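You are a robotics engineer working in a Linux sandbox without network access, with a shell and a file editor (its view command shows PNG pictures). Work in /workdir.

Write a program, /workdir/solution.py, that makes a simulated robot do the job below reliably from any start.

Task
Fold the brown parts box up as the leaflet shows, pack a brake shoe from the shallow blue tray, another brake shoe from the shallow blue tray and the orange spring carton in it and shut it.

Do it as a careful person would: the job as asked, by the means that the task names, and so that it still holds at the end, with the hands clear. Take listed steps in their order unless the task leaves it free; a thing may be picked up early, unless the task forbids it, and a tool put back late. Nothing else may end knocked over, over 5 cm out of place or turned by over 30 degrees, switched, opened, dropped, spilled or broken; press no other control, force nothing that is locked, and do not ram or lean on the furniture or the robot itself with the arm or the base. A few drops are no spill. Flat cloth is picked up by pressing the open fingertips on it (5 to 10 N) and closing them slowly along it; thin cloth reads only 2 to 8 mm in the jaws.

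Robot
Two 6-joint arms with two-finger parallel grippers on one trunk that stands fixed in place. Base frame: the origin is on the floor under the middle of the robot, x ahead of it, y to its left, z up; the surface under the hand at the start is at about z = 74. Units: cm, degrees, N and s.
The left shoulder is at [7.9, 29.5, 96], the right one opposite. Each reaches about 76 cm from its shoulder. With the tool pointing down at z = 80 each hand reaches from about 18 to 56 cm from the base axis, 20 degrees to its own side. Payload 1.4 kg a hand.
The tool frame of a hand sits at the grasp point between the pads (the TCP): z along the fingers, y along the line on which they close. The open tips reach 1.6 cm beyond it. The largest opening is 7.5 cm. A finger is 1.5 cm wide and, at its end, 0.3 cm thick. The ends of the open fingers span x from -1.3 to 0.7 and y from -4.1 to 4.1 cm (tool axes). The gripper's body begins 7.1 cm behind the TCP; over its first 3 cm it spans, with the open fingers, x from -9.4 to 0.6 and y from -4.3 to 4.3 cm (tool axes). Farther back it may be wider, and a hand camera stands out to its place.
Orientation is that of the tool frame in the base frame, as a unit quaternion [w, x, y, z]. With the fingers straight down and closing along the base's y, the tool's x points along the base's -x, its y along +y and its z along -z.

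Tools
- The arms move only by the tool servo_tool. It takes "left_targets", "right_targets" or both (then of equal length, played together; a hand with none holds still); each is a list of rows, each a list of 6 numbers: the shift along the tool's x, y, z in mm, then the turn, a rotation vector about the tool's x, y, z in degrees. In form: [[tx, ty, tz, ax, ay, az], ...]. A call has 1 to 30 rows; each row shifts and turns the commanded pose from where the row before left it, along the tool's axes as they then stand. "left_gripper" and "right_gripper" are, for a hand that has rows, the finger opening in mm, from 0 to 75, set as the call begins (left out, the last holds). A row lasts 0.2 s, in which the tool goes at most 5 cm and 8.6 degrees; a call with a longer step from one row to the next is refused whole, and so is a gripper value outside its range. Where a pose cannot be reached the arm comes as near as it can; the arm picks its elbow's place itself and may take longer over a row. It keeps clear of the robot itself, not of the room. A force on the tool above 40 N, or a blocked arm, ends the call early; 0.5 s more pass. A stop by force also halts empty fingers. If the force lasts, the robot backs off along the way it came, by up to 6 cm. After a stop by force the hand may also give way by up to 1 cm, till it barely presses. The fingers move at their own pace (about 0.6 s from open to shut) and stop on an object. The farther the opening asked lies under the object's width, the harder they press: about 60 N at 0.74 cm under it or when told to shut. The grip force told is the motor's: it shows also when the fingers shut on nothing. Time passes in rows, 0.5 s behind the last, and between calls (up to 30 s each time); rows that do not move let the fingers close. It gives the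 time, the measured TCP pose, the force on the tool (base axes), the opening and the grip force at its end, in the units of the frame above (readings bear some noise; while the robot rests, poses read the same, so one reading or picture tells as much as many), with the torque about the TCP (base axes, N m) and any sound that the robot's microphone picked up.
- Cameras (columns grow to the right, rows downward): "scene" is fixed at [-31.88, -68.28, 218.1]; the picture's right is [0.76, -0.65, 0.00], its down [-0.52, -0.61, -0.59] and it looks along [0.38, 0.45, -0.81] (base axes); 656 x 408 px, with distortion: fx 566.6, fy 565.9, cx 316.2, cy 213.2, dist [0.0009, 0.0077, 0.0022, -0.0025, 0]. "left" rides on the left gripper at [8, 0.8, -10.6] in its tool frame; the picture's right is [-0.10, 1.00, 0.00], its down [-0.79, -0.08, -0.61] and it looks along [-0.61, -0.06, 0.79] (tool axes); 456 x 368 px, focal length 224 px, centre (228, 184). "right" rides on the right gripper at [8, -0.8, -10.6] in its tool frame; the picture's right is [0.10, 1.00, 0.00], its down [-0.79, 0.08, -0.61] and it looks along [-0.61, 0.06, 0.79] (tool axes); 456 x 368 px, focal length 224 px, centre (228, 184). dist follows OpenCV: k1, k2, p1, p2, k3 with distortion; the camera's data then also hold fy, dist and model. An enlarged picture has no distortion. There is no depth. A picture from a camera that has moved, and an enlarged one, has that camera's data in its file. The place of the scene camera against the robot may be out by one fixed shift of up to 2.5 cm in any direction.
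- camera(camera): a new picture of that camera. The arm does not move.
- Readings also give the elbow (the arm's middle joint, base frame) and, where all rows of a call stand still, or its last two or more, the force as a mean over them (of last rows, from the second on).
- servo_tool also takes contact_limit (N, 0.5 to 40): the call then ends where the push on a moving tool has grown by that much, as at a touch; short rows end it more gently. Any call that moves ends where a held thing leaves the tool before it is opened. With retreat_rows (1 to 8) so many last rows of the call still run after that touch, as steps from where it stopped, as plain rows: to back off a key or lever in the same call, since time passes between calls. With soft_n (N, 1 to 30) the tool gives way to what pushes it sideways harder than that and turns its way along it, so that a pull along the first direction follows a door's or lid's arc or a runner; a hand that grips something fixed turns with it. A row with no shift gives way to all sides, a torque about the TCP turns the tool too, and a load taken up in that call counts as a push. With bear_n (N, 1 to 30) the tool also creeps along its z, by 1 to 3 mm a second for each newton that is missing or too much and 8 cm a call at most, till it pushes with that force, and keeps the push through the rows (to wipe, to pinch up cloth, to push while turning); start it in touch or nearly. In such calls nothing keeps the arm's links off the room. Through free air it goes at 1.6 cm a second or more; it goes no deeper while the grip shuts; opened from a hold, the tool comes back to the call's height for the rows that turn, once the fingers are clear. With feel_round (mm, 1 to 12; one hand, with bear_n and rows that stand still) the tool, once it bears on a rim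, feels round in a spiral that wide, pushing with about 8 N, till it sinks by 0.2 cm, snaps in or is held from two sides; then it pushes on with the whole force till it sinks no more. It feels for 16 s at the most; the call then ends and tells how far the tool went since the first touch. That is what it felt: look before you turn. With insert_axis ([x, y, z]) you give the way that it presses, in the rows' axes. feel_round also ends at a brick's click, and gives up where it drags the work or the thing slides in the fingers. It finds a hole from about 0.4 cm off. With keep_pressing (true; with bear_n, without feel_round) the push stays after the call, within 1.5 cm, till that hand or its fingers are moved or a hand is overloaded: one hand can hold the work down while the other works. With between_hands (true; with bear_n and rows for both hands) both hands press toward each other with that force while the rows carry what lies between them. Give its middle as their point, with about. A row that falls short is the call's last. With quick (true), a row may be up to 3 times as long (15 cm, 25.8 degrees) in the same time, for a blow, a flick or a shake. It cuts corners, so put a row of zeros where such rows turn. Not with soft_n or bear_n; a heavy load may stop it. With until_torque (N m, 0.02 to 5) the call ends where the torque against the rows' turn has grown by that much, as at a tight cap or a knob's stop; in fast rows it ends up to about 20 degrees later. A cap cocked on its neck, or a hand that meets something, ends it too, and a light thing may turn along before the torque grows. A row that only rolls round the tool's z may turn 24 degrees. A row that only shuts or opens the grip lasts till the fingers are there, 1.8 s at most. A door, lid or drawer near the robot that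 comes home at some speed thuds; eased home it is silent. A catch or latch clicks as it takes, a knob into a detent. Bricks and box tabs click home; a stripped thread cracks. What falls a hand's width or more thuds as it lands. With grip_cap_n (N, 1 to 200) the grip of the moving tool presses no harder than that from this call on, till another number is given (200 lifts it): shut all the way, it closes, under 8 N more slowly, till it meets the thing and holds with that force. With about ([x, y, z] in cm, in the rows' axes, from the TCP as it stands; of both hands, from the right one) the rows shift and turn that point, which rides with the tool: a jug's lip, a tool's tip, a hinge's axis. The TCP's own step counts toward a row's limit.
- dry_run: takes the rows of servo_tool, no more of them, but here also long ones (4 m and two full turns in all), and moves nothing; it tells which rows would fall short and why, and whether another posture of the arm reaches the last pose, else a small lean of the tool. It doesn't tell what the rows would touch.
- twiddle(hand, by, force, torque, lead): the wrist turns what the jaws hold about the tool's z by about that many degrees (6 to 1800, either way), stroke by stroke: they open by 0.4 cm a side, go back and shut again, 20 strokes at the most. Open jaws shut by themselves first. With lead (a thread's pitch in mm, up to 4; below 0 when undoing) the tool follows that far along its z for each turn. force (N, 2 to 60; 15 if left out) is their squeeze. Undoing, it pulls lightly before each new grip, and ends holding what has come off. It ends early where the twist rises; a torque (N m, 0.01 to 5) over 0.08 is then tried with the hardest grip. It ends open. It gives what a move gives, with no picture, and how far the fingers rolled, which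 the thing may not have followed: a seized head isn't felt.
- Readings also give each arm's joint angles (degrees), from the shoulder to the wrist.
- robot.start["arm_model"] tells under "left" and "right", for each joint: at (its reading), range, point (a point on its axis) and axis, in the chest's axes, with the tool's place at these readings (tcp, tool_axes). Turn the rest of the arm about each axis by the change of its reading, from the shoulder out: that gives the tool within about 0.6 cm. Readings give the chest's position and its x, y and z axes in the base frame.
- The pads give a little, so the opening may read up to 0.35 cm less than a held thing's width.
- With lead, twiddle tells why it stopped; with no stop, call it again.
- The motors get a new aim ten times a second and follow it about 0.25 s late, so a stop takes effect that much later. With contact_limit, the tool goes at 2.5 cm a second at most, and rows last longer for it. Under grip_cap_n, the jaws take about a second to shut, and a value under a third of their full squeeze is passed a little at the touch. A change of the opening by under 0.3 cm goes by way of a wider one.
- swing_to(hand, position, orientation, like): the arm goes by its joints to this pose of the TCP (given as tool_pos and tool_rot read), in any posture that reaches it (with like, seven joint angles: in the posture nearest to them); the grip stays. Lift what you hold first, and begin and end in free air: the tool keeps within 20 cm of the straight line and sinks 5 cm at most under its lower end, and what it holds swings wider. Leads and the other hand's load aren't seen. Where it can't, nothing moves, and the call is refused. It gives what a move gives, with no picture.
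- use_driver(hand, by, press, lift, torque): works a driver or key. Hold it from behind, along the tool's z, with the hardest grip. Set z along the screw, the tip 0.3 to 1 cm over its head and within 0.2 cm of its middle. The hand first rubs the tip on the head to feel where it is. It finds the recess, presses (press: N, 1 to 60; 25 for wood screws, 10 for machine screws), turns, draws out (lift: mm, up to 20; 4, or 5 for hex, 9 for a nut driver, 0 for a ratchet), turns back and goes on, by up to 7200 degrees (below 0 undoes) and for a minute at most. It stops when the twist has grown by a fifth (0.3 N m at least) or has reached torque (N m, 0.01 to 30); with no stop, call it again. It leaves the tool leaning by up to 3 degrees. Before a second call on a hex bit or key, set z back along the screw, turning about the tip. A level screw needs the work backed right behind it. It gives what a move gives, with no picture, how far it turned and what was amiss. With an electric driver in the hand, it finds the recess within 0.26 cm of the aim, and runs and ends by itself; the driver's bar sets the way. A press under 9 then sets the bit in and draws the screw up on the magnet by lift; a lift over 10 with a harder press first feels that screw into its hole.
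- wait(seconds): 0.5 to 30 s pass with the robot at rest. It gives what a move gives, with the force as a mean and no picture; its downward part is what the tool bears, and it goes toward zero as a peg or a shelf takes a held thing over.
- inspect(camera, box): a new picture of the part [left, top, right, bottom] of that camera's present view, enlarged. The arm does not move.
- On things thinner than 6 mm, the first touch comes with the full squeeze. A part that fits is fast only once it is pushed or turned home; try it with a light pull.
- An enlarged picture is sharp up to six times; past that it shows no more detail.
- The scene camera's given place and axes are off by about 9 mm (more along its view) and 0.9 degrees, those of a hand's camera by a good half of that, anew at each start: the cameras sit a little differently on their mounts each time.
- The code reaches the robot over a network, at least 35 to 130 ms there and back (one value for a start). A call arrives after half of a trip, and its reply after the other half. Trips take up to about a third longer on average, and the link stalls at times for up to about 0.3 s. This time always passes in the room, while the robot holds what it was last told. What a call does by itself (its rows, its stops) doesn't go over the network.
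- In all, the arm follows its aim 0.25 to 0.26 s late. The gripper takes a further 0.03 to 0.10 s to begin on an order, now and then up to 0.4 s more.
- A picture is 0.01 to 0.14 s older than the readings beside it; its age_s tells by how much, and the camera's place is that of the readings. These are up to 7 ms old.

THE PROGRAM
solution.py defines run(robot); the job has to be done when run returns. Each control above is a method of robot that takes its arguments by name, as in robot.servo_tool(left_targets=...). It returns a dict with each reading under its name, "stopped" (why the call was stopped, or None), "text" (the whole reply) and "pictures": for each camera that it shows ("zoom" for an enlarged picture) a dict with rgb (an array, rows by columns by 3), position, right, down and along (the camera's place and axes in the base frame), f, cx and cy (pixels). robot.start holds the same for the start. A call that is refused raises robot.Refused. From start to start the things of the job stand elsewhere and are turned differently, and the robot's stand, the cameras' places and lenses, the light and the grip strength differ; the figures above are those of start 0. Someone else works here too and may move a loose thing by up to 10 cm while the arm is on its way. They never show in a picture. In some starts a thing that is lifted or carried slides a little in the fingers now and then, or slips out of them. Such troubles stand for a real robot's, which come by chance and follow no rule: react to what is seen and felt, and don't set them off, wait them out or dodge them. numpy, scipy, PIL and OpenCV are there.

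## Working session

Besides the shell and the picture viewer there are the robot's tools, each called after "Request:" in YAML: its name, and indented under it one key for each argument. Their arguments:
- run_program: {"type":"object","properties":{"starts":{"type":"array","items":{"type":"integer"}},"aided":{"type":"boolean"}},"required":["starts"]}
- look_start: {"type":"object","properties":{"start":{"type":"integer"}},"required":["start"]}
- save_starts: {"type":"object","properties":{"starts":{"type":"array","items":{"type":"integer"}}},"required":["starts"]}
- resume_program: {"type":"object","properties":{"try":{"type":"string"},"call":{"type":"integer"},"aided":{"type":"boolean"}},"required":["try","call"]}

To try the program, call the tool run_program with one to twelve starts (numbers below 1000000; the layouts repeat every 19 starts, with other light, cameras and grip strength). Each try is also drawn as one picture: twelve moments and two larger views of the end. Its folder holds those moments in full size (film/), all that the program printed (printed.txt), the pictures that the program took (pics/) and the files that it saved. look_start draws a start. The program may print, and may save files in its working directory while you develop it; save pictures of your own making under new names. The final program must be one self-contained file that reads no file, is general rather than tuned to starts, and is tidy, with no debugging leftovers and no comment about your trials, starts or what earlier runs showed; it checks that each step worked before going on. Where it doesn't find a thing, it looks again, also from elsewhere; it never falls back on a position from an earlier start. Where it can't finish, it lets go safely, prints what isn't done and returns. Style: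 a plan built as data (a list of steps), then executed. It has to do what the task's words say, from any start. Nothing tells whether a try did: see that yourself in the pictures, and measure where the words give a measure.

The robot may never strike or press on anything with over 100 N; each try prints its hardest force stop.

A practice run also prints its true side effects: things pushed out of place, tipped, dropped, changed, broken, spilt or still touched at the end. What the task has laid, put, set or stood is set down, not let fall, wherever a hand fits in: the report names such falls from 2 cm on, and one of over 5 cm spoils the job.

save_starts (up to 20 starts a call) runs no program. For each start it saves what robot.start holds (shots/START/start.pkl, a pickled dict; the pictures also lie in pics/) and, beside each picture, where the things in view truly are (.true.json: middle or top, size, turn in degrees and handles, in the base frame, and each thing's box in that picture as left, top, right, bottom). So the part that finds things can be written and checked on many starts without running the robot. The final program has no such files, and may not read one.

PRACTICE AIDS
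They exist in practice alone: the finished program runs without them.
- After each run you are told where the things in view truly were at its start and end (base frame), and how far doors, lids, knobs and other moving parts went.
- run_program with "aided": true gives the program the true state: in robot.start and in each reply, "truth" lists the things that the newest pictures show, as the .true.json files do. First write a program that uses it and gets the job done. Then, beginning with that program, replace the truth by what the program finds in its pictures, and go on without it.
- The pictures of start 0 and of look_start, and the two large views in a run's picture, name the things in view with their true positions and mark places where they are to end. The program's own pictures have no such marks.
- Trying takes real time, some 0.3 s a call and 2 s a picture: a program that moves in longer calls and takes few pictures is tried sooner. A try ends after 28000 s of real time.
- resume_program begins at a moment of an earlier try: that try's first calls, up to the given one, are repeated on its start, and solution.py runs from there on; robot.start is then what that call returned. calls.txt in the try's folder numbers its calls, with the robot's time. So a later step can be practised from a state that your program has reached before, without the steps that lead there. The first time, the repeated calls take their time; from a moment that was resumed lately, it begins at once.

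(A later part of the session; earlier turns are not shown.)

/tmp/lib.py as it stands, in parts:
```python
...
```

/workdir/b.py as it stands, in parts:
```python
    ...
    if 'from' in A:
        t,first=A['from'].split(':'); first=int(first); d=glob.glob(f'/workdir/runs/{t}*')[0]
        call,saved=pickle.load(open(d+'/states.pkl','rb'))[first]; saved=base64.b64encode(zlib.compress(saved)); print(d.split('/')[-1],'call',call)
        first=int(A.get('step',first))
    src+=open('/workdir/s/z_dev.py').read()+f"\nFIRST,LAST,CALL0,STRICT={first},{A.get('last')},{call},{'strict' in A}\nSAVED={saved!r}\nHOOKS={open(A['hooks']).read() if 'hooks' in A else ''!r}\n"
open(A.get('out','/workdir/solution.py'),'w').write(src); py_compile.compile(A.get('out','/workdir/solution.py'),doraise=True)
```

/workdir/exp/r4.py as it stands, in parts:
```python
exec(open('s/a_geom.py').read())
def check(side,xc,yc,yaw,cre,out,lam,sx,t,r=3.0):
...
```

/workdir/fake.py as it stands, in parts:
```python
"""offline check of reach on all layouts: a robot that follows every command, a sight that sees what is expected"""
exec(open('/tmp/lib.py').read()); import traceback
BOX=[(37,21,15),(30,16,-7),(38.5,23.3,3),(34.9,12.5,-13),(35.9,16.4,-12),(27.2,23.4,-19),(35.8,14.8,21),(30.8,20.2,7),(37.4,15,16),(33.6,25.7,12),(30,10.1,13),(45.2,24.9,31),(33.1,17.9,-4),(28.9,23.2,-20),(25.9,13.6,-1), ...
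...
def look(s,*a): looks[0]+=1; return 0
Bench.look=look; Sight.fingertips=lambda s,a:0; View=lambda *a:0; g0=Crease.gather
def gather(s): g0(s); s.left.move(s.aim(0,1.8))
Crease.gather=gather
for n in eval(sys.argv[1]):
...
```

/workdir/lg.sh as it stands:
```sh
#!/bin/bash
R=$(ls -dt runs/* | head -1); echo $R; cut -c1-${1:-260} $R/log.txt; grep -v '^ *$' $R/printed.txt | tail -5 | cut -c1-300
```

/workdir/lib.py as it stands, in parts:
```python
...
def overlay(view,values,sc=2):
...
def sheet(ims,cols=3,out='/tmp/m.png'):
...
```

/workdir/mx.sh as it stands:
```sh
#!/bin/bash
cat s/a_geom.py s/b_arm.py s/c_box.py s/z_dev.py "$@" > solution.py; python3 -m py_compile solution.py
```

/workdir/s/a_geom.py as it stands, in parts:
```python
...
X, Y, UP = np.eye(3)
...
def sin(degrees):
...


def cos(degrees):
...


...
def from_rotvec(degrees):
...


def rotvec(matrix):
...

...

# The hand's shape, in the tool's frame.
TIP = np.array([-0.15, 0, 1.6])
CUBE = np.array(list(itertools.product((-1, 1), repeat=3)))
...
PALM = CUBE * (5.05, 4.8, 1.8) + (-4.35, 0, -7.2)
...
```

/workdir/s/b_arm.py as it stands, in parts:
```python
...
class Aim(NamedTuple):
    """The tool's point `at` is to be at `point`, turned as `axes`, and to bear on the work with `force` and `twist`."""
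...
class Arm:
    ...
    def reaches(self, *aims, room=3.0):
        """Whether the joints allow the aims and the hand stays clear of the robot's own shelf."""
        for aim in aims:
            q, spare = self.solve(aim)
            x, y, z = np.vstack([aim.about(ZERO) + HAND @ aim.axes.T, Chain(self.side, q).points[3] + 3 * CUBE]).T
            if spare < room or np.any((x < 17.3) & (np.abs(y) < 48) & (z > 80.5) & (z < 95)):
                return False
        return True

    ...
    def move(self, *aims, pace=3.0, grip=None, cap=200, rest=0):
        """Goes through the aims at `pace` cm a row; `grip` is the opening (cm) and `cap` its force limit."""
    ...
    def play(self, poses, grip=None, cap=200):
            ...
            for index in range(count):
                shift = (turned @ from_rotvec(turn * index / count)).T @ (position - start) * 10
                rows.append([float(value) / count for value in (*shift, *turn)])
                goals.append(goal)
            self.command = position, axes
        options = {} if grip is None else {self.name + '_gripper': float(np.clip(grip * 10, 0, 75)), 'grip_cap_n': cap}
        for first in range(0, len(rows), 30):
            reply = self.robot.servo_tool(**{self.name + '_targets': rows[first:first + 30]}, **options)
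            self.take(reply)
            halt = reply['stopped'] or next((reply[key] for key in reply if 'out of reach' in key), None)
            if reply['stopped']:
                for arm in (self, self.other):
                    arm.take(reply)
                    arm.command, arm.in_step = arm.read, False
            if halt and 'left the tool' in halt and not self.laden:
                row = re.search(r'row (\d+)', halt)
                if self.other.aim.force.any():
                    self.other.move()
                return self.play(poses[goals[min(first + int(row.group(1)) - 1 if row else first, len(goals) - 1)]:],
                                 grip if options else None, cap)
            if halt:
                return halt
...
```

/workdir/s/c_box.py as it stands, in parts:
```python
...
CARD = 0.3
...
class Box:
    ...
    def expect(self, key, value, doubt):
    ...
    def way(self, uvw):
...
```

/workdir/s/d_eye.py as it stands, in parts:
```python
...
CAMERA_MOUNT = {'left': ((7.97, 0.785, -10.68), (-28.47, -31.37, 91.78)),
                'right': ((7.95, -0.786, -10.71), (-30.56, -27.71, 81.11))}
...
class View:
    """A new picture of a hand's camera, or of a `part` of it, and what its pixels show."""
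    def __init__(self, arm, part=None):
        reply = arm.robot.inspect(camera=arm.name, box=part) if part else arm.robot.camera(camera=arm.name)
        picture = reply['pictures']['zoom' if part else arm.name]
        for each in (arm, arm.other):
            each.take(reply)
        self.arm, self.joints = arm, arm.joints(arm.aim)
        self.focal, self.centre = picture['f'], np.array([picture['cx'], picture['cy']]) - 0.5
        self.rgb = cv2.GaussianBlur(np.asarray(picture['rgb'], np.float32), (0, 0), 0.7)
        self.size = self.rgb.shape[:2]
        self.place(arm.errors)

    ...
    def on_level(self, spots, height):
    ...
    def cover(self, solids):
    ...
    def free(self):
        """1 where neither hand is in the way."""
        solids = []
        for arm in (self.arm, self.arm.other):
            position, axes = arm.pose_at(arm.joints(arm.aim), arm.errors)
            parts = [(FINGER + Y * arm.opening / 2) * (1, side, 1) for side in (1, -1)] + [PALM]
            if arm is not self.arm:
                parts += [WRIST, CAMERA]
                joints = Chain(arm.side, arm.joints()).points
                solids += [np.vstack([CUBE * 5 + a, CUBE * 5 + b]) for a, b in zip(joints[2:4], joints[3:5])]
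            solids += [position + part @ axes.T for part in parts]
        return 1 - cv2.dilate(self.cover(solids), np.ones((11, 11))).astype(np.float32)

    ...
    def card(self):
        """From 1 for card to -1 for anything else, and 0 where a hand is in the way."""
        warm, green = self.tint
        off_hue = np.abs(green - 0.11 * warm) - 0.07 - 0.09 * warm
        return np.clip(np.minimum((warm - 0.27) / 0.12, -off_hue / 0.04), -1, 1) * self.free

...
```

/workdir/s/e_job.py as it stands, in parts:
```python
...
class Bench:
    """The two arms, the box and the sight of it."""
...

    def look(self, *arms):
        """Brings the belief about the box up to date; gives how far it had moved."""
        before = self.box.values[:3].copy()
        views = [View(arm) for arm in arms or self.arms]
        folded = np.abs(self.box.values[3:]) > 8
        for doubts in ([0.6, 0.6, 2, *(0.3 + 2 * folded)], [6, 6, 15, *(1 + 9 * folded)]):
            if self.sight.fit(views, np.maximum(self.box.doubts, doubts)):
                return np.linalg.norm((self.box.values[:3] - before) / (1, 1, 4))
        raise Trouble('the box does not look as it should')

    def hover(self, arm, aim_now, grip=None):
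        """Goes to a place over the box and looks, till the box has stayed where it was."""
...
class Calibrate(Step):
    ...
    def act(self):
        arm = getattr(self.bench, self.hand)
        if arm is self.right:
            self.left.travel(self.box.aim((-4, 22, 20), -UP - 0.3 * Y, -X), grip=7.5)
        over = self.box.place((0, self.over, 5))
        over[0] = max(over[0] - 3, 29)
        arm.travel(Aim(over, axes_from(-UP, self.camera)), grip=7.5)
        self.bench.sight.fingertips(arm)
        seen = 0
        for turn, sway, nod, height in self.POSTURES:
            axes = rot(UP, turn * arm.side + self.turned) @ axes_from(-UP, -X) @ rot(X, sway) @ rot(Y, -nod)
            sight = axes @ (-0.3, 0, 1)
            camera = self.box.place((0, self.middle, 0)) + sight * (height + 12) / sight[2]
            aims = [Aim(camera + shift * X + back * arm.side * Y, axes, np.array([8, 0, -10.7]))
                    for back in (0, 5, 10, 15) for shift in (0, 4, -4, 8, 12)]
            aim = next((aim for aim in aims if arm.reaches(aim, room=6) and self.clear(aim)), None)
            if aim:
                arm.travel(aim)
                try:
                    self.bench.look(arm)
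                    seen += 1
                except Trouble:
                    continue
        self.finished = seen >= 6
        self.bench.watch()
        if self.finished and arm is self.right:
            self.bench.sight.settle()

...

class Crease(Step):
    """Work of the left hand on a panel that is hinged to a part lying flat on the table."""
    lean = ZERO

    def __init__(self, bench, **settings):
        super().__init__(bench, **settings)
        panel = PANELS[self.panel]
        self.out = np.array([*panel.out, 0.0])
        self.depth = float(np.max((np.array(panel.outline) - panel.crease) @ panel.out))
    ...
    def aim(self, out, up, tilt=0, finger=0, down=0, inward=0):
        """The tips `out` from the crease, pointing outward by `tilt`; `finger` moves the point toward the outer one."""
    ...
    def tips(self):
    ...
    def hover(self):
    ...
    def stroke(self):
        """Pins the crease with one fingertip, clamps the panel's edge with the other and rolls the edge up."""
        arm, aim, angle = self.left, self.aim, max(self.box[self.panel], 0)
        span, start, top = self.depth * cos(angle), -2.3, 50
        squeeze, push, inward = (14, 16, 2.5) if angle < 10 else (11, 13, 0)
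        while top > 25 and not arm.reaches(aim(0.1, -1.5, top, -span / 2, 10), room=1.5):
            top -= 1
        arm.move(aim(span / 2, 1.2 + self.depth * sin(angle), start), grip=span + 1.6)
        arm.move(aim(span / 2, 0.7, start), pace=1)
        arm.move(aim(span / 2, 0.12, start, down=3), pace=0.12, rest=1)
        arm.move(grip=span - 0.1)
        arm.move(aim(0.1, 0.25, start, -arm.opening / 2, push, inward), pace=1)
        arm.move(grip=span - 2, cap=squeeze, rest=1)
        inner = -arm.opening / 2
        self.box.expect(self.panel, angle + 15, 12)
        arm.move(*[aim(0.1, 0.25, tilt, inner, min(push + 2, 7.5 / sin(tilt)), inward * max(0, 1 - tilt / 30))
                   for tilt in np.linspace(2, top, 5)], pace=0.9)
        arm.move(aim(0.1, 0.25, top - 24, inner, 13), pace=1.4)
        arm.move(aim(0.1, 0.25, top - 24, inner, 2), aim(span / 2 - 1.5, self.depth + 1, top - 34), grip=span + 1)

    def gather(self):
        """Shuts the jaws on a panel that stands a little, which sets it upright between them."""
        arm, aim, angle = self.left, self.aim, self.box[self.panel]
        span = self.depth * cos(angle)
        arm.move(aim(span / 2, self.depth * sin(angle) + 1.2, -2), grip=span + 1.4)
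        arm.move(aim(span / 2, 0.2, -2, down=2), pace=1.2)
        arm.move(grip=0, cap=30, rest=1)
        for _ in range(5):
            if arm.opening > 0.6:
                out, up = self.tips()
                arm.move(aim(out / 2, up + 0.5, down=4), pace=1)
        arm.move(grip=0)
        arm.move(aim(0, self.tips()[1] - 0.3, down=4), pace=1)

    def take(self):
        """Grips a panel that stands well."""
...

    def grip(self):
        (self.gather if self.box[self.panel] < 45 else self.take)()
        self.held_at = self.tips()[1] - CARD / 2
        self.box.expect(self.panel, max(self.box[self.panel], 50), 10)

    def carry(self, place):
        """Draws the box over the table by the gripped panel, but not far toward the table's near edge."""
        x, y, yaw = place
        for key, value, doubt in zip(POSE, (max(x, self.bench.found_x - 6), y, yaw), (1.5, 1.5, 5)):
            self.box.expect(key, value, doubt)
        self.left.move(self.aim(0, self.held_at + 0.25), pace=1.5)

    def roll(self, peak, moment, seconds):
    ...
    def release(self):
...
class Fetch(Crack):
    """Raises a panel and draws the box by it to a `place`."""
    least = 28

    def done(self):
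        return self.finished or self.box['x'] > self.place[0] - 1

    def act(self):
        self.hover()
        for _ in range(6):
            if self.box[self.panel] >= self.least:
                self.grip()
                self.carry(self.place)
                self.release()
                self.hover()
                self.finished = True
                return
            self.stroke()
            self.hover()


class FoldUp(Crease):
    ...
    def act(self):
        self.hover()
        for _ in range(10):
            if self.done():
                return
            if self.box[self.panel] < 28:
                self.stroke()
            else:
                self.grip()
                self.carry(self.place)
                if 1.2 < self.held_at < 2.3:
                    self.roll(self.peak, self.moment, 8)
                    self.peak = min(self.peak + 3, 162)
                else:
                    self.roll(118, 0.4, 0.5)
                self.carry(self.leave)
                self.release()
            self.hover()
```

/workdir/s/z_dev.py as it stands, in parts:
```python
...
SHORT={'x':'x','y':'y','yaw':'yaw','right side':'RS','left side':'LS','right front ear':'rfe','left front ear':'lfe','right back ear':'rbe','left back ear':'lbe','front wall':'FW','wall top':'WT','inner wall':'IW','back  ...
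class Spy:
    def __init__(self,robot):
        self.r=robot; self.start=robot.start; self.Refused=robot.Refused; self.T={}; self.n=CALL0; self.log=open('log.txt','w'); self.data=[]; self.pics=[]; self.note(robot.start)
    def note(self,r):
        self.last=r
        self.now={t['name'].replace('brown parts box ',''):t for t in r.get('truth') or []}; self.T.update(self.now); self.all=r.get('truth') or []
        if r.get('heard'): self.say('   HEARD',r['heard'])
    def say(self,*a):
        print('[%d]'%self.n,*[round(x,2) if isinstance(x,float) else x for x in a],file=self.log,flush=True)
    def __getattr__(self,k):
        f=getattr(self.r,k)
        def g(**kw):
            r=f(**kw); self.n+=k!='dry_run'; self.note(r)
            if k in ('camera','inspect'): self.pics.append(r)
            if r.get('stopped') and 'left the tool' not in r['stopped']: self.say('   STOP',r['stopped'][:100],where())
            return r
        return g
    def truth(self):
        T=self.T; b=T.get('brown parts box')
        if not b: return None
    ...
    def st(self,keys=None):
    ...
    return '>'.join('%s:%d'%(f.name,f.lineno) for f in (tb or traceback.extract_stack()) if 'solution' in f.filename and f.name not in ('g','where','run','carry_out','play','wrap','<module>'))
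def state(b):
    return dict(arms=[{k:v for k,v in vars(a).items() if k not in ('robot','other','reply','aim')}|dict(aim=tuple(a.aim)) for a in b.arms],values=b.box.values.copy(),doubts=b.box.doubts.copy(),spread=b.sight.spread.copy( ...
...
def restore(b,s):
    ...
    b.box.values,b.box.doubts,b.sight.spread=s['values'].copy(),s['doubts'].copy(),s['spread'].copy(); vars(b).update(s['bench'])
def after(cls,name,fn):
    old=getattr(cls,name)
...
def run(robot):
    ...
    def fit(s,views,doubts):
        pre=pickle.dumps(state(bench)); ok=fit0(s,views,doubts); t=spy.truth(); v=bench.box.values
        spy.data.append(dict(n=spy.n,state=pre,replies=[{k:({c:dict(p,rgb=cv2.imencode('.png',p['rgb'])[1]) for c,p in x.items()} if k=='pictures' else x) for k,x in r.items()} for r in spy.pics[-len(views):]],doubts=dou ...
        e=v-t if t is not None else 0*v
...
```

Request:
run_program:
  starts: [7]
  aided: true

```text
start 7: the program crashed; ended at 6 s after 4 calls; force stops 0; side effects: none; picture: runs/082_start7/film.png
truly, at the start (base frame, cm): brown parts box middle [30.8, 20.2, 74.1], turned 7.0 degrees; brake shoe middle [37.7, -17.6, 75.4], turned -86.0 degrees; brown parts box inside top [30.8, 20.4, 74.3], turned 7.0 degrees; brake shoe middle [47.1, -16.2, 75.4], turned -79.0 degrees; orange spring carton middle [28.4, -18.9, 75.4], turned -86.0 degrees; green t-shirt middle [30.5, -53.3, 79.3], its own corners (two of the hem, then the upper outer ends) [[37.1, -52.4, 74.6], [35.9, -49.8, 74.5], [39.2, -53.5, 74.5], [32.7, -42.7, 79.8]], the middle of its top edge [27.3, -49.6, 84.7], 11% lying open; large white tub middle [43.5, -54.0, 78.2], turned -90.0 degrees; brown parts box front wall middle [32.4, 8.6, 74.1], turned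 to -0.0 degrees (shut 90.0, open 0.0); brown parts box right side middle [43.0, 21.8, 74.1], turned to 0.0 degrees (shut 90.0, open 0.0); brown parts box right front ear middle [44.5, 10.2, 74.1], turned to -0.0 degrees (shut 90.0, open 0.0); brown parts box wall top middle [32.8, 5.7, 74.1], turned to -0.0 degrees (shut 90.0, open 0.0); brown parts box inner wall middle [33.1, 2.9, 74.1], turned to -0.0 degrees (shut 90.0, open 0.0); red t-shirt middle [54.3, -53.4, 79.3], its own corners (two of the hem, then the upper outer ends) [[53.4, -46.9, 74.6], [50.8, -48.1, 74.5], [54.5, -44.8, 74.5], [43.7, -51.3, 79.8]], the middle of its top edge [50.6, -56.7, 84.7], 11% lying open; brown parts box back wall middle [29.3, 31.9, 74.1], turned to -0.0 degrees (shut 90.0, open 0.0); brown parts box left side middle [18.7, 18.6, 74.1], turned to 0.0 degrees (shut 90.0, open 0.0); brown parts box right back ear middle [41.4, 33.4, 74.1], turned to 0.0 degrees (shut 90.0, open 0.0)
truly, at the end (base frame, cm): brown parts box middle [30.8, 20.2, 74.1], turned 7.0 degrees; brake shoe middle [37.7, -17.6, 75.4], turned -86.0 degrees; brown parts box inside top [30.8, 20.4, 74.3], turned 7.0 degrees; brake shoe middle [47.1, -16.2, 75.4], turned -79.0 degrees; orange spring carton middle [28.4, -18.9, 75.4], turned -86.0 degrees; shallow blue tray middle [37.8, -17.6, 74.5], turned -82.0 degrees; brown parts box front wall middle [32.4, 8.6, 74.1], turned to -0.0 degrees (shut 90.0, open 0.0); brown parts box wall top middle [32.8, 5.7, 74.1], turned to -0.0 degrees (shut 90.0, open 0.0); brown parts box left side middle [18.7, 18.6, 74.1], turned to 0.0 degrees (shut 90.0, open 0.0); brown parts box inner wall middle [33.1, 2.9, 74.1], turned to -0.0 degrees (shut 90.0, open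 0.0); brown parts box left front ear middle [20.3, 7.0, 74.1], turned to -0.0 degrees (shut 90.0, open 0.0); brown parts box right side middle [43.0, 21.8, 74.1], turned to 0.0 degrees (shut 90.0, open 0.0); brown parts box right front ear middle [44.5, 10.2, 74.1], turned to -0.0 degrees (shut 90.0, open 0.0); brown parts box back wall middle [29.3, 31.9, 74.1], turned to -0.0 degrees (shut 90.0, open 0.0); brown parts box left back ear middle [17.2, 30.2, 74.1], turned to 0.0 degrees (shut 90.0, open 0.0); brown parts box right back ear middle [41.4, 33.4, 74.1], turned to 0.0 degrees (shut 90.0, open 0.0)
truly, parts that move: brown parts box front wall turns from 90 (shut) to 0 (open) degrees: -0 at the start, -0 to -0 on the way, -0 at the end; brown parts box right side turns from 90 (shut) to 0 (open) degrees: 0 at the start, 0 to 0 on the way, 0 at the end; brown parts box right front ear turns from 90 (shut) to 0 (open) degrees: -0 at the start, -0 to -0 on the way, -0 at the end; brown parts box wall top turns from 90 (shut) to 0 (open) degrees: -0 at the start, -0 to -0 on the way, -0 at the end; brown parts box inner wall turns from 90 (shut) to 0 (open) degrees: -0 at the start, -0 to -0 on the way, -0 at the end; brown parts box back wall turns from 90 (shut) to 0 (open) degrees: -0 at the start, -0 to -0 on the way, -0 at the end; brown parts box left side turns from 90 (shut) to 0 (open) degrees: 0 at the start, 0 to 0 on the way, 0 at the end; brown parts box right back ear turns from 90 (shut) to 0 (open) degrees: 0 at the start, 0 to 0 on the way, 0 at the end
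Traceback (most recent call last):
  File "solution.py", line 1148, in run
    spy.camera(camera='scene'); spy.say('END',spy.st(),'t=%.0f/%.0f'%(spy.last['time'],time.time()-t0))
                                                                      ~~~~~~~~^^^^^^^^
KeyError: 'time'
```

```bash
cd /workdir && ./lg.sh 200
```

```text
runs/082_start7
[0] STEP 0 find the box t=0/0
[3] TROUBLE 'left_tool_rot' logged:1141>act:809>__init__:499>take:181 [30.8 20.2  7.4] t0 
  File "solution.py", line 1148, in run
    spy.camera(camera='scene'); spy.say('END',spy.st(),'t=%.0f/%.0f'%(spy.last['time'],time.time()-t0))
                                                                      ~~~~~~~~^^^^^^^^
KeyError: 'time'
```

```bash
cd /workdir && python3 - <<'E'
s=open('s/d_eye.py').read()
s=s.replace('''        for each in (arm, arm.other):
            each.take(reply)
''','''        offset, turn = CAMERA_MOUNT[arm.name]
        axes = from_rotvec(rotvec(np.column_stack([picture[key] for key in ('right', 'down', 'along')]))) @ from_rotvec(turn).T
        arm.read = picture['position'] - axes @ offset, axes
''')
open('s/d_eye.py','w').write(s)
s=open('s/z_dev.py').read()
s=s.replace("        self.last=r\n","        if 'time' in r: self.last=r\n")
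open('s/z_dev.py','w').write(s)
s=open('s/e_job.py').read()
s=s.replace("not arm.reaches(aim(0.1, -1.5, top, -span / 2, 10), room=1.5)","not arm.reaches(*[aim(out, up, top, -span / 2, 10) for out, up in ((0.1, 0.25), (-1, -3))], room=1.5)")
open('s/e_job.py','w').write(s)
E
python3 fake.py "[0,5,11,13,14]" | cut -c1-330; ./b.py strict
```

```text
0 120 10 8 
5 121 11 8 
11 103 10 8 
13 121 11 8 
14 120 10 8 
```

Request:
run_program:
  starts: [7]
  aided: true

```text
start 7: the program ran to its end; ended at 230 s after 129 calls; force stops 1, the hardest at 40 N; side effects: kit box left side is still touched; picture: runs/083_start7/film.png
truly, at the start (base frame, cm): brown parts box middle [30.8, 20.2, 74.1], turned 7.0 degrees; brake shoe middle [37.7, -17.6, 75.4], turned -86.0 degrees; brown parts box inside top [30.8, 20.4, 74.3], turned 7.0 degrees; brake shoe middle [47.1, -16.2, 75.4], turned -79.0 degrees; orange spring carton middle [28.4, -18.9, 75.4], turned -86.0 degrees; green t-shirt middle [30.5, -53.3, 79.3], its own corners (two of the hem, then the upper outer ends) [[37.1, -52.4, 74.6], [35.9, -49.8, 74.5], [39.2, -53.5, 74.5], [32.7, -42.7, 79.8]], the middle of its top edge [27.3, -49.6, 84.7], 11% lying open; large white tub middle [43.5, -54.0, 78.2], turned -90.0 degrees; brown parts box front wall middle [32.4, 8.6, 74.1], turned to -0.0 degrees (shut 90.0, open 0.0); brown parts box right side middle [43.0, 21.8, 74.1], turned to 0.0 degrees (shut 90.0, open 0.0); brown parts box right front ear middle [44.5, 10.2, 74.1], turned to -0.0 degrees (shut 90.0, open 0.0); brown parts box wall top middle [32.8, 5.7, 74.1], turned to -0.0 degrees (shut 90.0, open 0.0); brown parts box inner wall middle [33.1, 2.9, 74.1], turned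 to -0.0 degrees (shut 90.0, open 0.0); red t-shirt middle [54.3, -53.4, 79.3], its own corners (two of the hem, then the upper outer ends) [[53.4, -46.9, 74.6], [50.8, -48.1, 74.5], [54.5, -44.8, 74.5], [43.7, -51.3, 79.8]], the middle of its top edge [50.6, -56.7, 84.7], 11% lying open; brown parts box back wall middle [29.3, 31.9, 74.1], turned to -0.0 degrees (shut 90.0, open 0.0); brown parts box left side middle [18.7, 18.6, 74.1], turned to 0.0 degrees (shut 90.0, open 0.0); brown parts box right back ear middle [41.4, 33.4, 74.1], turned to 0.0 degrees (shut 90.0, open 0.0)
truly, at the end (base frame, cm): brown parts box middle [37.0, 22.3, 74.1], turned 0.0 degrees; brake shoe middle [37.7, -17.6, 75.4], turned -86.0 degrees; brown parts box inside top [37.0, 22.4, 74.3], turned 0.0 degrees; brake shoe middle [47.1, -16.2, 75.4], turned -79.0 degrees; orange spring carton middle [28.4, -18.9, 75.4], turned -86.0 degrees; brown parts box left side middle [25.4, 22.2, 75.8], turned to 40.7 degrees (shut 90.0, open 0.0); brown parts box left front ear middle [25.6, 10.4, 75.8], turned to 0.3 degrees (shut 90.0, open 0.0); brown parts box back wall middle [36.9, 34.0, 74.1], turned to 0.0 degrees (shut 90.0, open 0.0); brown parts box front wall middle [37.1, 10.5, 74.2], turned to 0.2 degrees (shut 90.0, open 0.0); brown parts box wall top middle [37.2, 7.6, 74.2], turned to -0.0 degrees (shut 90.0, open 0.0); brown parts box inner wall middle [37.2, 4.8, 74.2], turned to 0.0 degrees (shut 90.0, open 0.0); shallow blue tray middle [37.8, -17.6, 74.5], turned -82.0 degrees; brown parts box left lid wing middle [25.7, 45.4, 74.2], turned to 0.1 degrees (shut 90.0, open 0.0); brown parts box right side middle [48.4, 22.3, 76.1], turned to 48.1 degrees (shut 90.0,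 open 0.0); brown parts box lid middle [36.9, 45.2, 74.1], turned to -0.0 degrees (shut 90.0, open 0.0); brown parts box right back ear middle [48.3, 34.0, 76.0], turned to 0.0 degrees (shut 90.0, open 0.0)
truly, parts that move: brown parts box front wall turns from 90 (shut) to 0 (open) degrees: -0 at the start, -0 to 0.4 on the way, 0.2 at the end; brown parts box right side turns from 90 (shut) to 0 (open) degrees: 0 at the start, 0 to 89.9 on the way, 48.1 at the end; brown parts box right front ear turns from 90 (shut) to 0 (open) degrees: -0 at the start, -0 to -0 on the way, -0 at the end; brown parts box wall top turns from 90 (shut) to 0 (open) degrees: -0 at the start, -0 to -0 on the way, -0 at the end; brown parts box inner wall turns from 90 (shut) to 0 (open) degrees: -0 at the start, -0 to -0 on the way, 0 at the end; brown parts box back wall turns from 90 (shut) to 0 (open) degrees: -0 at the start, -0 to 0.2 on the way, 0 at the end; brown parts box left side turns from 90 (shut) to 0 (open) degrees: 0 at the start, 0 to 83.6 on the way, 40.7 at the end; brown parts box right back ear turns from 90 (shut) to 0 (open) degrees: 0 at the start, 0 to 0 on the way, 0 at the end
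```

```bash
cd /workdir && ./lg.sh 200
```

```text
runs/083_start7
[0] STEP 0 find the box t=0/0
[5]   look [30.5 19.9  7.2] e[-0.3 -0.3 -0.1] q1.00,0.94,314
[5] STEP 1 calibrate the left arm t=9/10
[9]   look [31.1 20.2  7. ] e[ 0.3 -0.  -0.4] q1.00,0.96,132
[11]   look [31.2 20.4  7. ] e[ 0.4  0.2 -0.4] q1.00,0.98,123
[13]   look [31.3 20.3  7.4] e[0.5 0.1 0.1] q1.00,0.95,129
[15]   look [31.2 20.3  7.3] e[ 0.4  0.1 -0.1] q1.00,0.93,106
[17]   look [31.2 20.4  7.5] e[0.4 0.2 0.1] q1.00,0.93,80
[19]   look [31.3 20.3  7.2] e[ 0.5  0.1 -0.1] q1.00,0.79,107
[21]   look [31.3 20.3  7.2] e[ 0.5  0.1 -0.2] q1.00,0.88,127
[23]   look [31.3 20.3  7.4] e[0.5 0.1 0. ] q1.00,0.92,157
[25]   LOOK FAILED [31.3 20.3  7.4] e[0.5 0.1 0. ] q0.99,0.42,96
[25]   LOOK FAILED [31.3 20.3  7.4] e[0.5 0.1 0. ] q0.99,0.50,114
[27]   look [31.2 20.5  7.4] e[0.4 0.3 0. ] q1.00,0.90,95
[29]   look [31.1 20.3  7.1] e[ 0.3  0.1 -0.3] q0.98,0.69,95
[30] STEP 2 draw the box to the working place t=55/52
[34]   look [31.1 19.8  6.9] e[ 0.3 -0.4 -0.5] q1.00,0.91,238
[46]   look [30.7 19.8  6.5] e[ 0.2 -0.5 -0.4] RS=6 q1.00,0.88,246
[58]   look [30.5 19.8  6.3] e[ 0.2 -0.5 -0.5] RS=27 q1.00,0.92,253
[70]   look [30.2 19.9  5.7] e[ 0.3 -0.4 -0.6] RS=43 q1.00,0.93,244
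[75]    held 0.16
[80]   look [36.9 21.8 -0.3] e[ 0.3 -0.6 -0.6] RS=48 q1.00,0.95,278
[83]   look [36.9 21.8 -0.4] e[ 0.3 -0.6 -0.7] q1.00,0.94,274
[83] STEP 3 fold up the left side t=147/174
[86]   look [36.8 21.8 -0.4] e[ 0.2 -0.6 -0.7] q1.00,0.94,259
[98]   look [36.8 21.7 -0.4] e[ 0.2 -0.6 -0.7] LS=8 q1.00,0.94,257
[110]   look [36.9 21.7 -0.4] e[ 0.2 -0.5 -0.7] LS=27 q1.00,0.96,256
[122]   look [36.8 21.7 -0.5] e[ 0.2 -0.5 -0.8] LS=40 q1.00,0.96,251
[125]    STOP stopped in row 1 (left hand): the force on the tool passed its limit at 40 N (the readings are from  logged:1142>act:1026>grip:942>gather:924>move:250
[128] TROUBLE the left arm was halted: stopped in row 1 (left hand): the force on the tool passed its limit at 40 N (the readings are from after the stop); the commanded pose is now the measured one l
[129] END [37.  22.3  0.3] t0 RS=48 LS=41 t=230/287
```

```bash
cd /workdir && cat >> lib.py <<'E'
_d=open('/workdir/s/z_dev.py').read(); exec(_d[_d.index('SHORT='):_d.index('class Spy')]); exec(_d[_d.index('def state('):_d.index('def after(')])
def looks(t): return pickle.load(open(glob.glob(f'/workdir/runs/{t}*')[0]+'/looks.pkl','rb'))
class Replay:
    start=pickle.load(open('/workdir/shots/0/start.pkl','rb'))
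    def camera(s,**k): return s.r
    inspect=camera
def replay(d,b=None):
    s=pickle.loads(d['state'])
    if b is None: b=Bench(Replay()); restore(b,s)
    else:
        for a,x in zip(b.arms,s['arms']): a.read,a.opening,a.aim=x['read'],x['opening'],Aim(*x['aim'])
    V=[]
    for r in d['replies']:
        (c,p),=r['pictures'].items(); b.robot.r=dict(r,pictures={c:dict(p,rgb=cv2.imdecode(p['rgb'],1))}); V.append(View(getattr(b,c)))
    return b,V
E
cp lib.py /tmp/lib.py; cat > /tmp/t6.py <<'E'
exec(open('/tmp/lib.py').read())
ims=[]
for d in looks('083'):
    b,V=replay(d); ok=b.sight.fit(V,d['doubts']); print(d['n'],b.left.errors,b.box.values[:3])
    if d['n'] in (19,25,29,34) and d['doubts'][0]<5: ims+=[overlay(v,b.box.values,1) for v in V]
print(b.right.errors)
sheet(ims)
E
python3 /tmp/t6.py; ls runs/083_start7/pics | head -12
```

```text
5 [ 0.   -0.1  -0.08 -1.14  0.62  0.24 -0.01 -0.    0.01  0.01 -0.   -0.02  0.02  0.03 -0.07] [30.48 19.9   7.17]
9 [ 0.01 -0.05 -0.03 -1.21  0.57  0.3  -0.01 -0.   -0.02 -0.63  0.4  -0.1  -0.05 -0.02  0.04] [31.14 20.18  7.  ]
11 [ 0.01 -0.05 -0.03 -1.22  0.59  0.36 -0.01 -0.   -0.03 -0.63  0.4  -0.09 -0.04 -0.03  0.04] [31.19 20.39  7.  ]
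13 [ 0.01 -0.05 -0.05 -1.29  0.74  0.58 -0.01 -0.   -0.03 -0.64  0.42 -0.11  0.01  0.04  0.05] [31.31 20.32  7.44]
15 [ 0.   -0.1  -0.03 -1.25  0.74  0.55 -0.01 -0.   -0.04 -0.64  0.42 -0.11  0.02  0.04  0.06] [31.25 20.31  7.26]
17 [ 0.   -0.08 -0.02 -1.3   0.78  0.55 -0.01 -0.   -0.02 -0.65  0.43 -0.11  0.05  0.07  0.07] [31.23 20.39  7.45]
19 [-0.    0.01 -0.07 -1.35  0.8   0.52 -0.01 -0.    0.01 -0.65  0.43 -0.11  0.05  0.07  0.07] [31.32 20.31  7.23]
21 [ 0.    0.02 -0.08 -1.39  0.75  0.47 -0.01 -0.    0.01 -0.65  0.43 -0.12  0.03  0.13  0.06] [31.32 20.34  7.17]
23 [ 0.   -0.02 -0.07 -1.37  0.74  0.51 -0.01 -0.   -0.01 -0.65  0.42 -0.12  0.02  0.12  0.06] [31.3  20.34  7.38]
25 [ 0.   -0.02 -0.07 -1.37  0.74  0.51 -0.01 -0.   -0.01 -0.65  0.42 -0.12  0.02  0.12  0.06] [31.3  20.34  7.38]
25 [ 0.   -0.02 -0.07 -1.37  0.74  0.51 -0.01 -0.   -0.01 -0.65  0.42 -0.12  0.02  0.12  0.06] [31.3  20.34  7.38]
27 [ 0.01  0.01 -0.06 -1.39  0.75  0.51 -0.01 -0.    0.01 -0.65  0.42 -0.12  0.03  0.11  0.07] [31.21 20.45  7.36]
29 [ 0.01  0.02 -0.06 -1.4   0.75  0.5  -0.01 -0.    0.01 -0.65  0.43 -0.12  0.03  0.1   0.07] [31.09 20.32  7.08]
34 [ 0.24  0.   -0.04 -1.38  0.75  0.48 -0.06 -0.22  0.01 -0.64  0.43 -0.11  0.04  0.07  0.08] [31.09 19.79  6.87]
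46 [ 0.29 -0.   -0.03 -1.37  0.75  0.48 -0.09 -0.23  0.02 -0.64  0.43 -0.11  0.05  0.07  0.08] [30.72 19.84  6.51]
58 [ 0.3  -0.02 -0.02 -1.36  0.75  0.49 -0.09 -0.24  0.02 -0.64  0.44 -0.11  0.06  0.06  0.09] [30.52 19.84  6.33]
70 [ 0.31 -0.03 -0.01 -1.36  0.75  0.49 -0.1  -0.25  0.02 -0.64  0.44 -0.11  0.07  0.06  0.09] [30.21 19.88  5.67]
80 [ 0.32 -0.03 -0.   -1.36  0.75  0.52 -0.1  -0.25  0.02 -0.64  0.44 -0.11  0.07  0.06  0.08] [36.93 21.84 -0.34]
83 [ 0.31 -0.04 -0.   -1.37  0.74  0.51 -0.1  -0.25  0.02 -0.64  0.43 -0.11  0.06  0.06  0.08] [36.91 21.76 -0.41]
86 [ 0.3  -0.01 -0.05 -1.32  0.75  0.51 -0.09 -0.25  0.01 -0.64  0.44 -0.11  0.08  0.06  0.09] [36.84 21.84 -0.4 ]
98 [ 0.3   0.   -0.07 -1.31  0.76  0.5  -0.09 -0.25  0.   -0.64  0.44 -0.11  0.09  0.06  0.09] [36.84 21.73 -0.44]
110 [ 0.3   0.01 -0.09 -1.3   0.76  0.49 -0.09 -0.25  0.   -0.64  0.44 -0.11  0.09  0.06  0.1 ] [36.87 21.69 -0.43]
122 [ 0.29  0.03 -0.1  -1.29  0.76  0.48 -0.08 -0.25  0.   -0.64  0.44 -0.11  0.1   0.05  0.1 ] [36.78 21.69 -0.45]
[ 0.2   0.19  0.09 -0.03  2.57 -1.49  0.08  0.25 -0.07 -0.26 -0.13  0.4   0.02  0.16 -0.34]
000_left.json
000_left.png
000_right.json
000_right.png
000_scene.json
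000_scene.png
004_left.json
004_left.png
006_left.json
006_left.png
009_zoom.json
009_zoom.png
```

View /tmp/m.png

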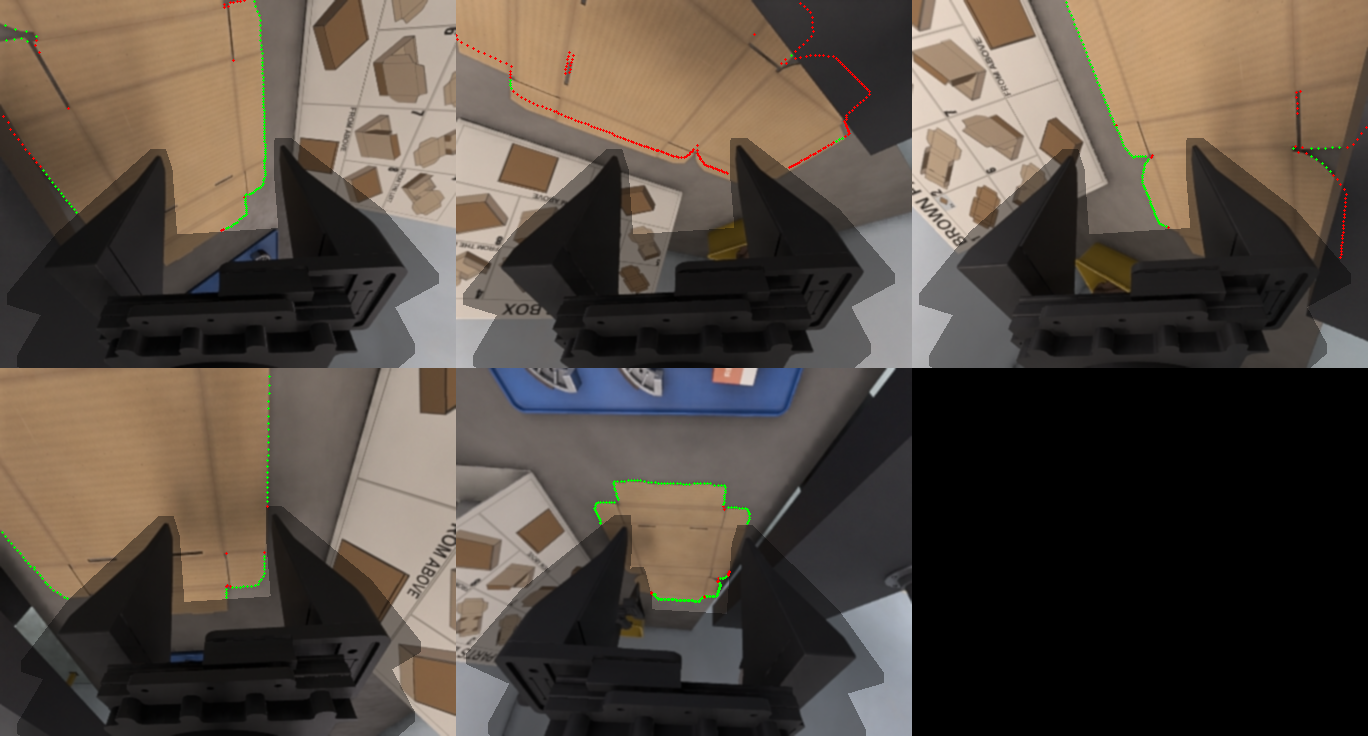

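```bash
cd /workdir && grep -h -B1 -E "\] (take|gather)" runs/0{59,6?,7?}_*/log.txt | grep -v '^--' | awk '{if ($2=="take"||$2=="gather") print prev" => "$0; prev=$(NF-2)" "$(NF-1)" "$NF}' | cut -c1-150 | sort -u | head -40; cat > /tmp/t7.py <<'E'
exec(open('/tmp/lib.py').read())
for d in looks('083'):
    if d['n'] in (19,25,29) and d['doubts'][0]<5:
        b,V=replay(d); v=V[0]
        px={19:[(0,105),(60,205)],25:[(295,0),(440,190)],29:[(415,145),(440,80)]}[d['n']]
        print(v.position,[v.on_level(np.array(px,float),z)[:,0] for z in (86,90,92,94)])
E
python3 /tmp/t7.py
```

```text
-> 35.4 -0.0 => [32] gather 1.04 shut:84(o0.24,g30,F8,e-1.3,0.9) seat:90(o0.20,g58,F5,e0.5,0.4)
-> 36.2 -0.1 => [64] gather 0.33 shut:84(o0.24,g30,F6,e-1.5,0.3) seat:91(o0.22,g58,F10,e0.3,0.3)
-> 38.3 95.9 => [40] gather 0.29 shut:85(o0.26,g29,F5,e-0.8,0.2) seat:91(o0.22,g58,F10,e0.7,0.3)
-> 39.3 95.9 => [86] gather 0.43 shut:85(o0.22,g30,F6,e-0.9,0.4) seat:91(o0.19,g58,F6,e0.6,0.3)
48:76(o3.50,g8,F13,e-0.1,0.3) -> 37.6 => [123] gather 0.41 shut:85(o0.23,g30,F5,e-0.8,0.3) seat:91(o0.20,g58,F7,e0.7,0.3)
50:75(o4.39,g7,F14,e-0.2,0.2) -> 36.5 => [28] gather 0.66 shut:84(o0.22,g30,F7,e-1.1,0.6) seat:91(o0.24,g58,F7,e0.7,0.4)
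50:77(o4.26,g8,F11,e-0.2,0.3) -> 37.6 => [65] gather 0.25 shut:85(o0.23,g30,F5,e-1.1,0.2) seat:91(o0.22,g58,F13,e0.7,0.3)
50:79(o3.43,g7,F12,e-0.4,0.2) -> 39.6 => [161] gather 0.27 shut:86(o0.23,g34,F3,e-0.8,0.1) seat:91(o0.22,g57,F7,e0.6,0.4)
RS=35 lbe=-18 lfe=-18 => [88] gather 0.16 shut:85(o0.24,g30,F5,e-1.0,0.1) seat:91(o0.20,g58,F7,e1.0,0.3)
RS=38 lbe=-8 lfe=-8 => [85] gather 0.14 shut:84(o0.23,g26,F5,e-1.1,0.0) seat:90(o0.23,g27,F6,e0.8,0.4)
RS=59 lbe?=-8 lfe=-8 => [93] take 1.79 shut:89(o0.18,g58,F3,e-0.4,0.4)
RS=60 lbe=-18 lfe?=-17 => [97] take 1.52 shut:89(o0.19,g58,F2,e-0.4,0.1)
[127] CHECKPOINT [127] CHECKPOINT => [132] gather 1.22 shut:85(o0.24,g30,F9,e-1.0,1.1) seat:90(o0.22,g58,F7,e0.3,0.4)
flap=47 rw=78 lw=90 => [138] take 1.89 shut:90(o0.20,g58,F4,e0.0,1.0)
lbe=-8 RS=78 LS=71 => [18] take 1.6 shut:90(o0.19,g58,F2,e-0.2,-0.1)
lbe=-8 RS=78 LS=71 => [25] take 1.54 shut:90(o0.20,g58,F2,e-0.2,-0.2)
lbe=-8 RS=78 LS=71 => [33] take 1.82 shut:90(o0.22,g59,F2,e-0.3,0.1)
lbe=85 rw=62 lw=90 => [95] take 1.78 shut:89(o0.21,g58,F1,e-0.3,0.2)
lfe=90 RS?=89 IW=96 => [45] take 1.67 shut:89(o0.21,g58,F5,e0.2,0.8)
lfe=90 RS?=89 IW?=96 => [39] gather 0.07 shut:86(o0.26,g31,F3,e-0.6,0.0) seat:91(o0.19,g58,F6,e0.8,0.3)
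rbe=-10 lw=62 lfe?=-8 => [131] take 1.75 shut:89(o0.19,g58,F1,e-0.3,0.2)
rbe=87 lbe=85 lw=62 => [49] take 1.71 shut:89(o0.19,g58,F1,e-0.5,0.2)
rw=62 lw=81 lfe?=-8 => [169] take 1.96 shut:89(o0.20,g58,F1,e-0.4,0.4)
t0 LS=62 RS=48 => [73] take 1.65 shut:88(o0.22,g58,F2,e-0.6,0.1)
t0 LS=62 RS=48 => [73] take 1.7 shut:88(o0.19,g58,F3,e-0.8,0.2)
take 1.67 shut:89(o0.21,g58,F5,e0.2,0.8) => [12] take 1.89 shut:90(o0.22,g58,F6,e0.1,1.0)
take 1.96 shut:89(o0.20,g58,F1,e-0.4,0.4) => [11] take 1.59 shut:90(o0.20,g58,F1,e-0.1,-0.1)
[ 20.48  33.75 100.74] [array([17.88, 17.92]), array([18.59, 18.61]), array([18.94, 18.96]), array([19.29, 19.31])]
[ 15.34  12.96 102.28] [array([16.7 , 17.02]), array([16.36, 16.6 ]), array([16.2, 16.4]), array([16.03, 16.19])]
[17.98 21.13 99.39] [array([17.72, 17.34]), array([17.8 , 17.53]), array([17.83, 17.63]), array([17.87, 17.72])]
```

```bash
cd /workdir && python3 - <<'E'
s=open('s/d_eye.py').read()
s=s.replace('''"""1 where neither hand is in the way."""''','''"""1 where the robot is not in the way."""''')
s=s.replace("for side in (1, -1)] + [PALM]","for side in (1, -1)] + [PALM - 0.9 * UP]")
s=s.replace('''        return 1 - cv2.dilate(self.cover(solids), np''','''        hidden = self.cover(solids)
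        for height in SHELF[2:]:
            points = self.on_level(np.indices(self.size[::-1]).T, min(height, self.position[2]))
            hidden[(points[..., 0] < SHELF[0]) & (np.abs(points[..., 1]) < SHELF[1])] = 1
        return 1 - cv2.dilate(hidden, np''')
s=s.replace("0 where a hand is in the way","0 where the robot is in the way")
open('s/d_eye.py','w').write(s)
s=open('s/a_geom.py').read()
s=s.replace("\n# The hand's shape","SHELF = (17.2, 47, 82, 90)  # the shelf that bears the arms: front, half width, bottom, top\n\n# The hand's shape")
open('s/a_geom.py','w').write(s)
s=open('s/b_arm.py').read()
s=s.replace("(x < 17.3) & (np.abs(y) < 48) & (z > 80.5) & (z < 95)","(x < SHELF[0]) & (np.abs(y) < SHELF[1]) & (z > SHELF[2] - 1.5) & (z < SHELF[3] + 5)")
s=s.replace('''            self.take(reply)
            halt =''','''            self.take(reply)
            self.other.take(reply)
            halt =''').replace("                    arm.take(reply)\n","")
open('s/b_arm.py','w').write(s)
s=open('s/e_job.py').read()
s=s.replace("def look(self, *arms):","def look(self, *arms, drift=1.0):").replace("([0.6, 0.6, 2, *(0.3 + 2 * folded)], [6","(drift * np.array([0.6, 0.6, 2, *(0.3 + 2 * folded)]), [6")
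s=s.replace("self.bench.look(arm)\n","self.bench.look(arm, drift=0)\n")
i=s.index("    def gather"); j=s.index("    def carry")
s=s[:i]+'''    def grip(self):
        """Shuts the jaws on a panel that stands off the table, which sets it upright between them."""
        arm, angle = self.left, self.box[self.panel]
        height = np.interp(angle, (36, 48, 62), (0.8, 1.1, 1.7))
        edge, inner = self.depth * cos(angle), height * cos(angle)
        arm.move(self.aim((edge + inner) / 2, self.depth + 1.2), grip=abs(edge - inner) + 2.4)
        arm.move(self.aim((edge + inner) / 2, height * sin(angle) + 0.2), pace=1.5)
        self.box.expect(self.panel, max(angle, 50), 10)
        arm.move(grip=0, rest=1)
        self.held_at = self.tips()[1] - CARD / 2

'''+s[j:]
s=s.replace("least = 28","least = GRIPPABLE").replace("self.box[self.panel] < 28","self.box[self.panel] < GRIPPABLE").replace("class Crease(Step):","GRIPPABLE = 35  # the least angle at which shutting the jaws sets a panel upright\n\n\nclass Crease(Step):")
s=s.replace("                self.release()\n                self.hover()\n                self.finished","                self.release()\n                self.finished")
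open('s/e_job.py','w').write(s)
s=open('fake.py').read()
s=s.replace("g0=Crease.gather","g0=Crease.grip").replace("def gather(s): g0(s); s.left.move(s.aim(0,1.8))\nCrease.gather=gather","def grip(s): g0(s); s.held_at=1.7\nCrease.grip=grip")
open('fake.py','w').write(s)
E
python3 fake.py "[0,11]" | cut -c1-330; ./b.py
```

```text
Traceback (most recent call last):
  File "/workdir/fake.py", line 36, in <module>
    go()
    ~~^^
  File "/workdir/fake.py", line 35, in go
    if not step.done(): step.act()
                        ~~~~~~~~^^
  File "/workdir/s/e_job.py", line 123, in act
    self.bench.look(arm, drift=0)
    ~~~~~~~~~~~~~~~^^^^^^^^^^^^^^
TypeError: look() got an unexpected keyword argument 'drift'
```

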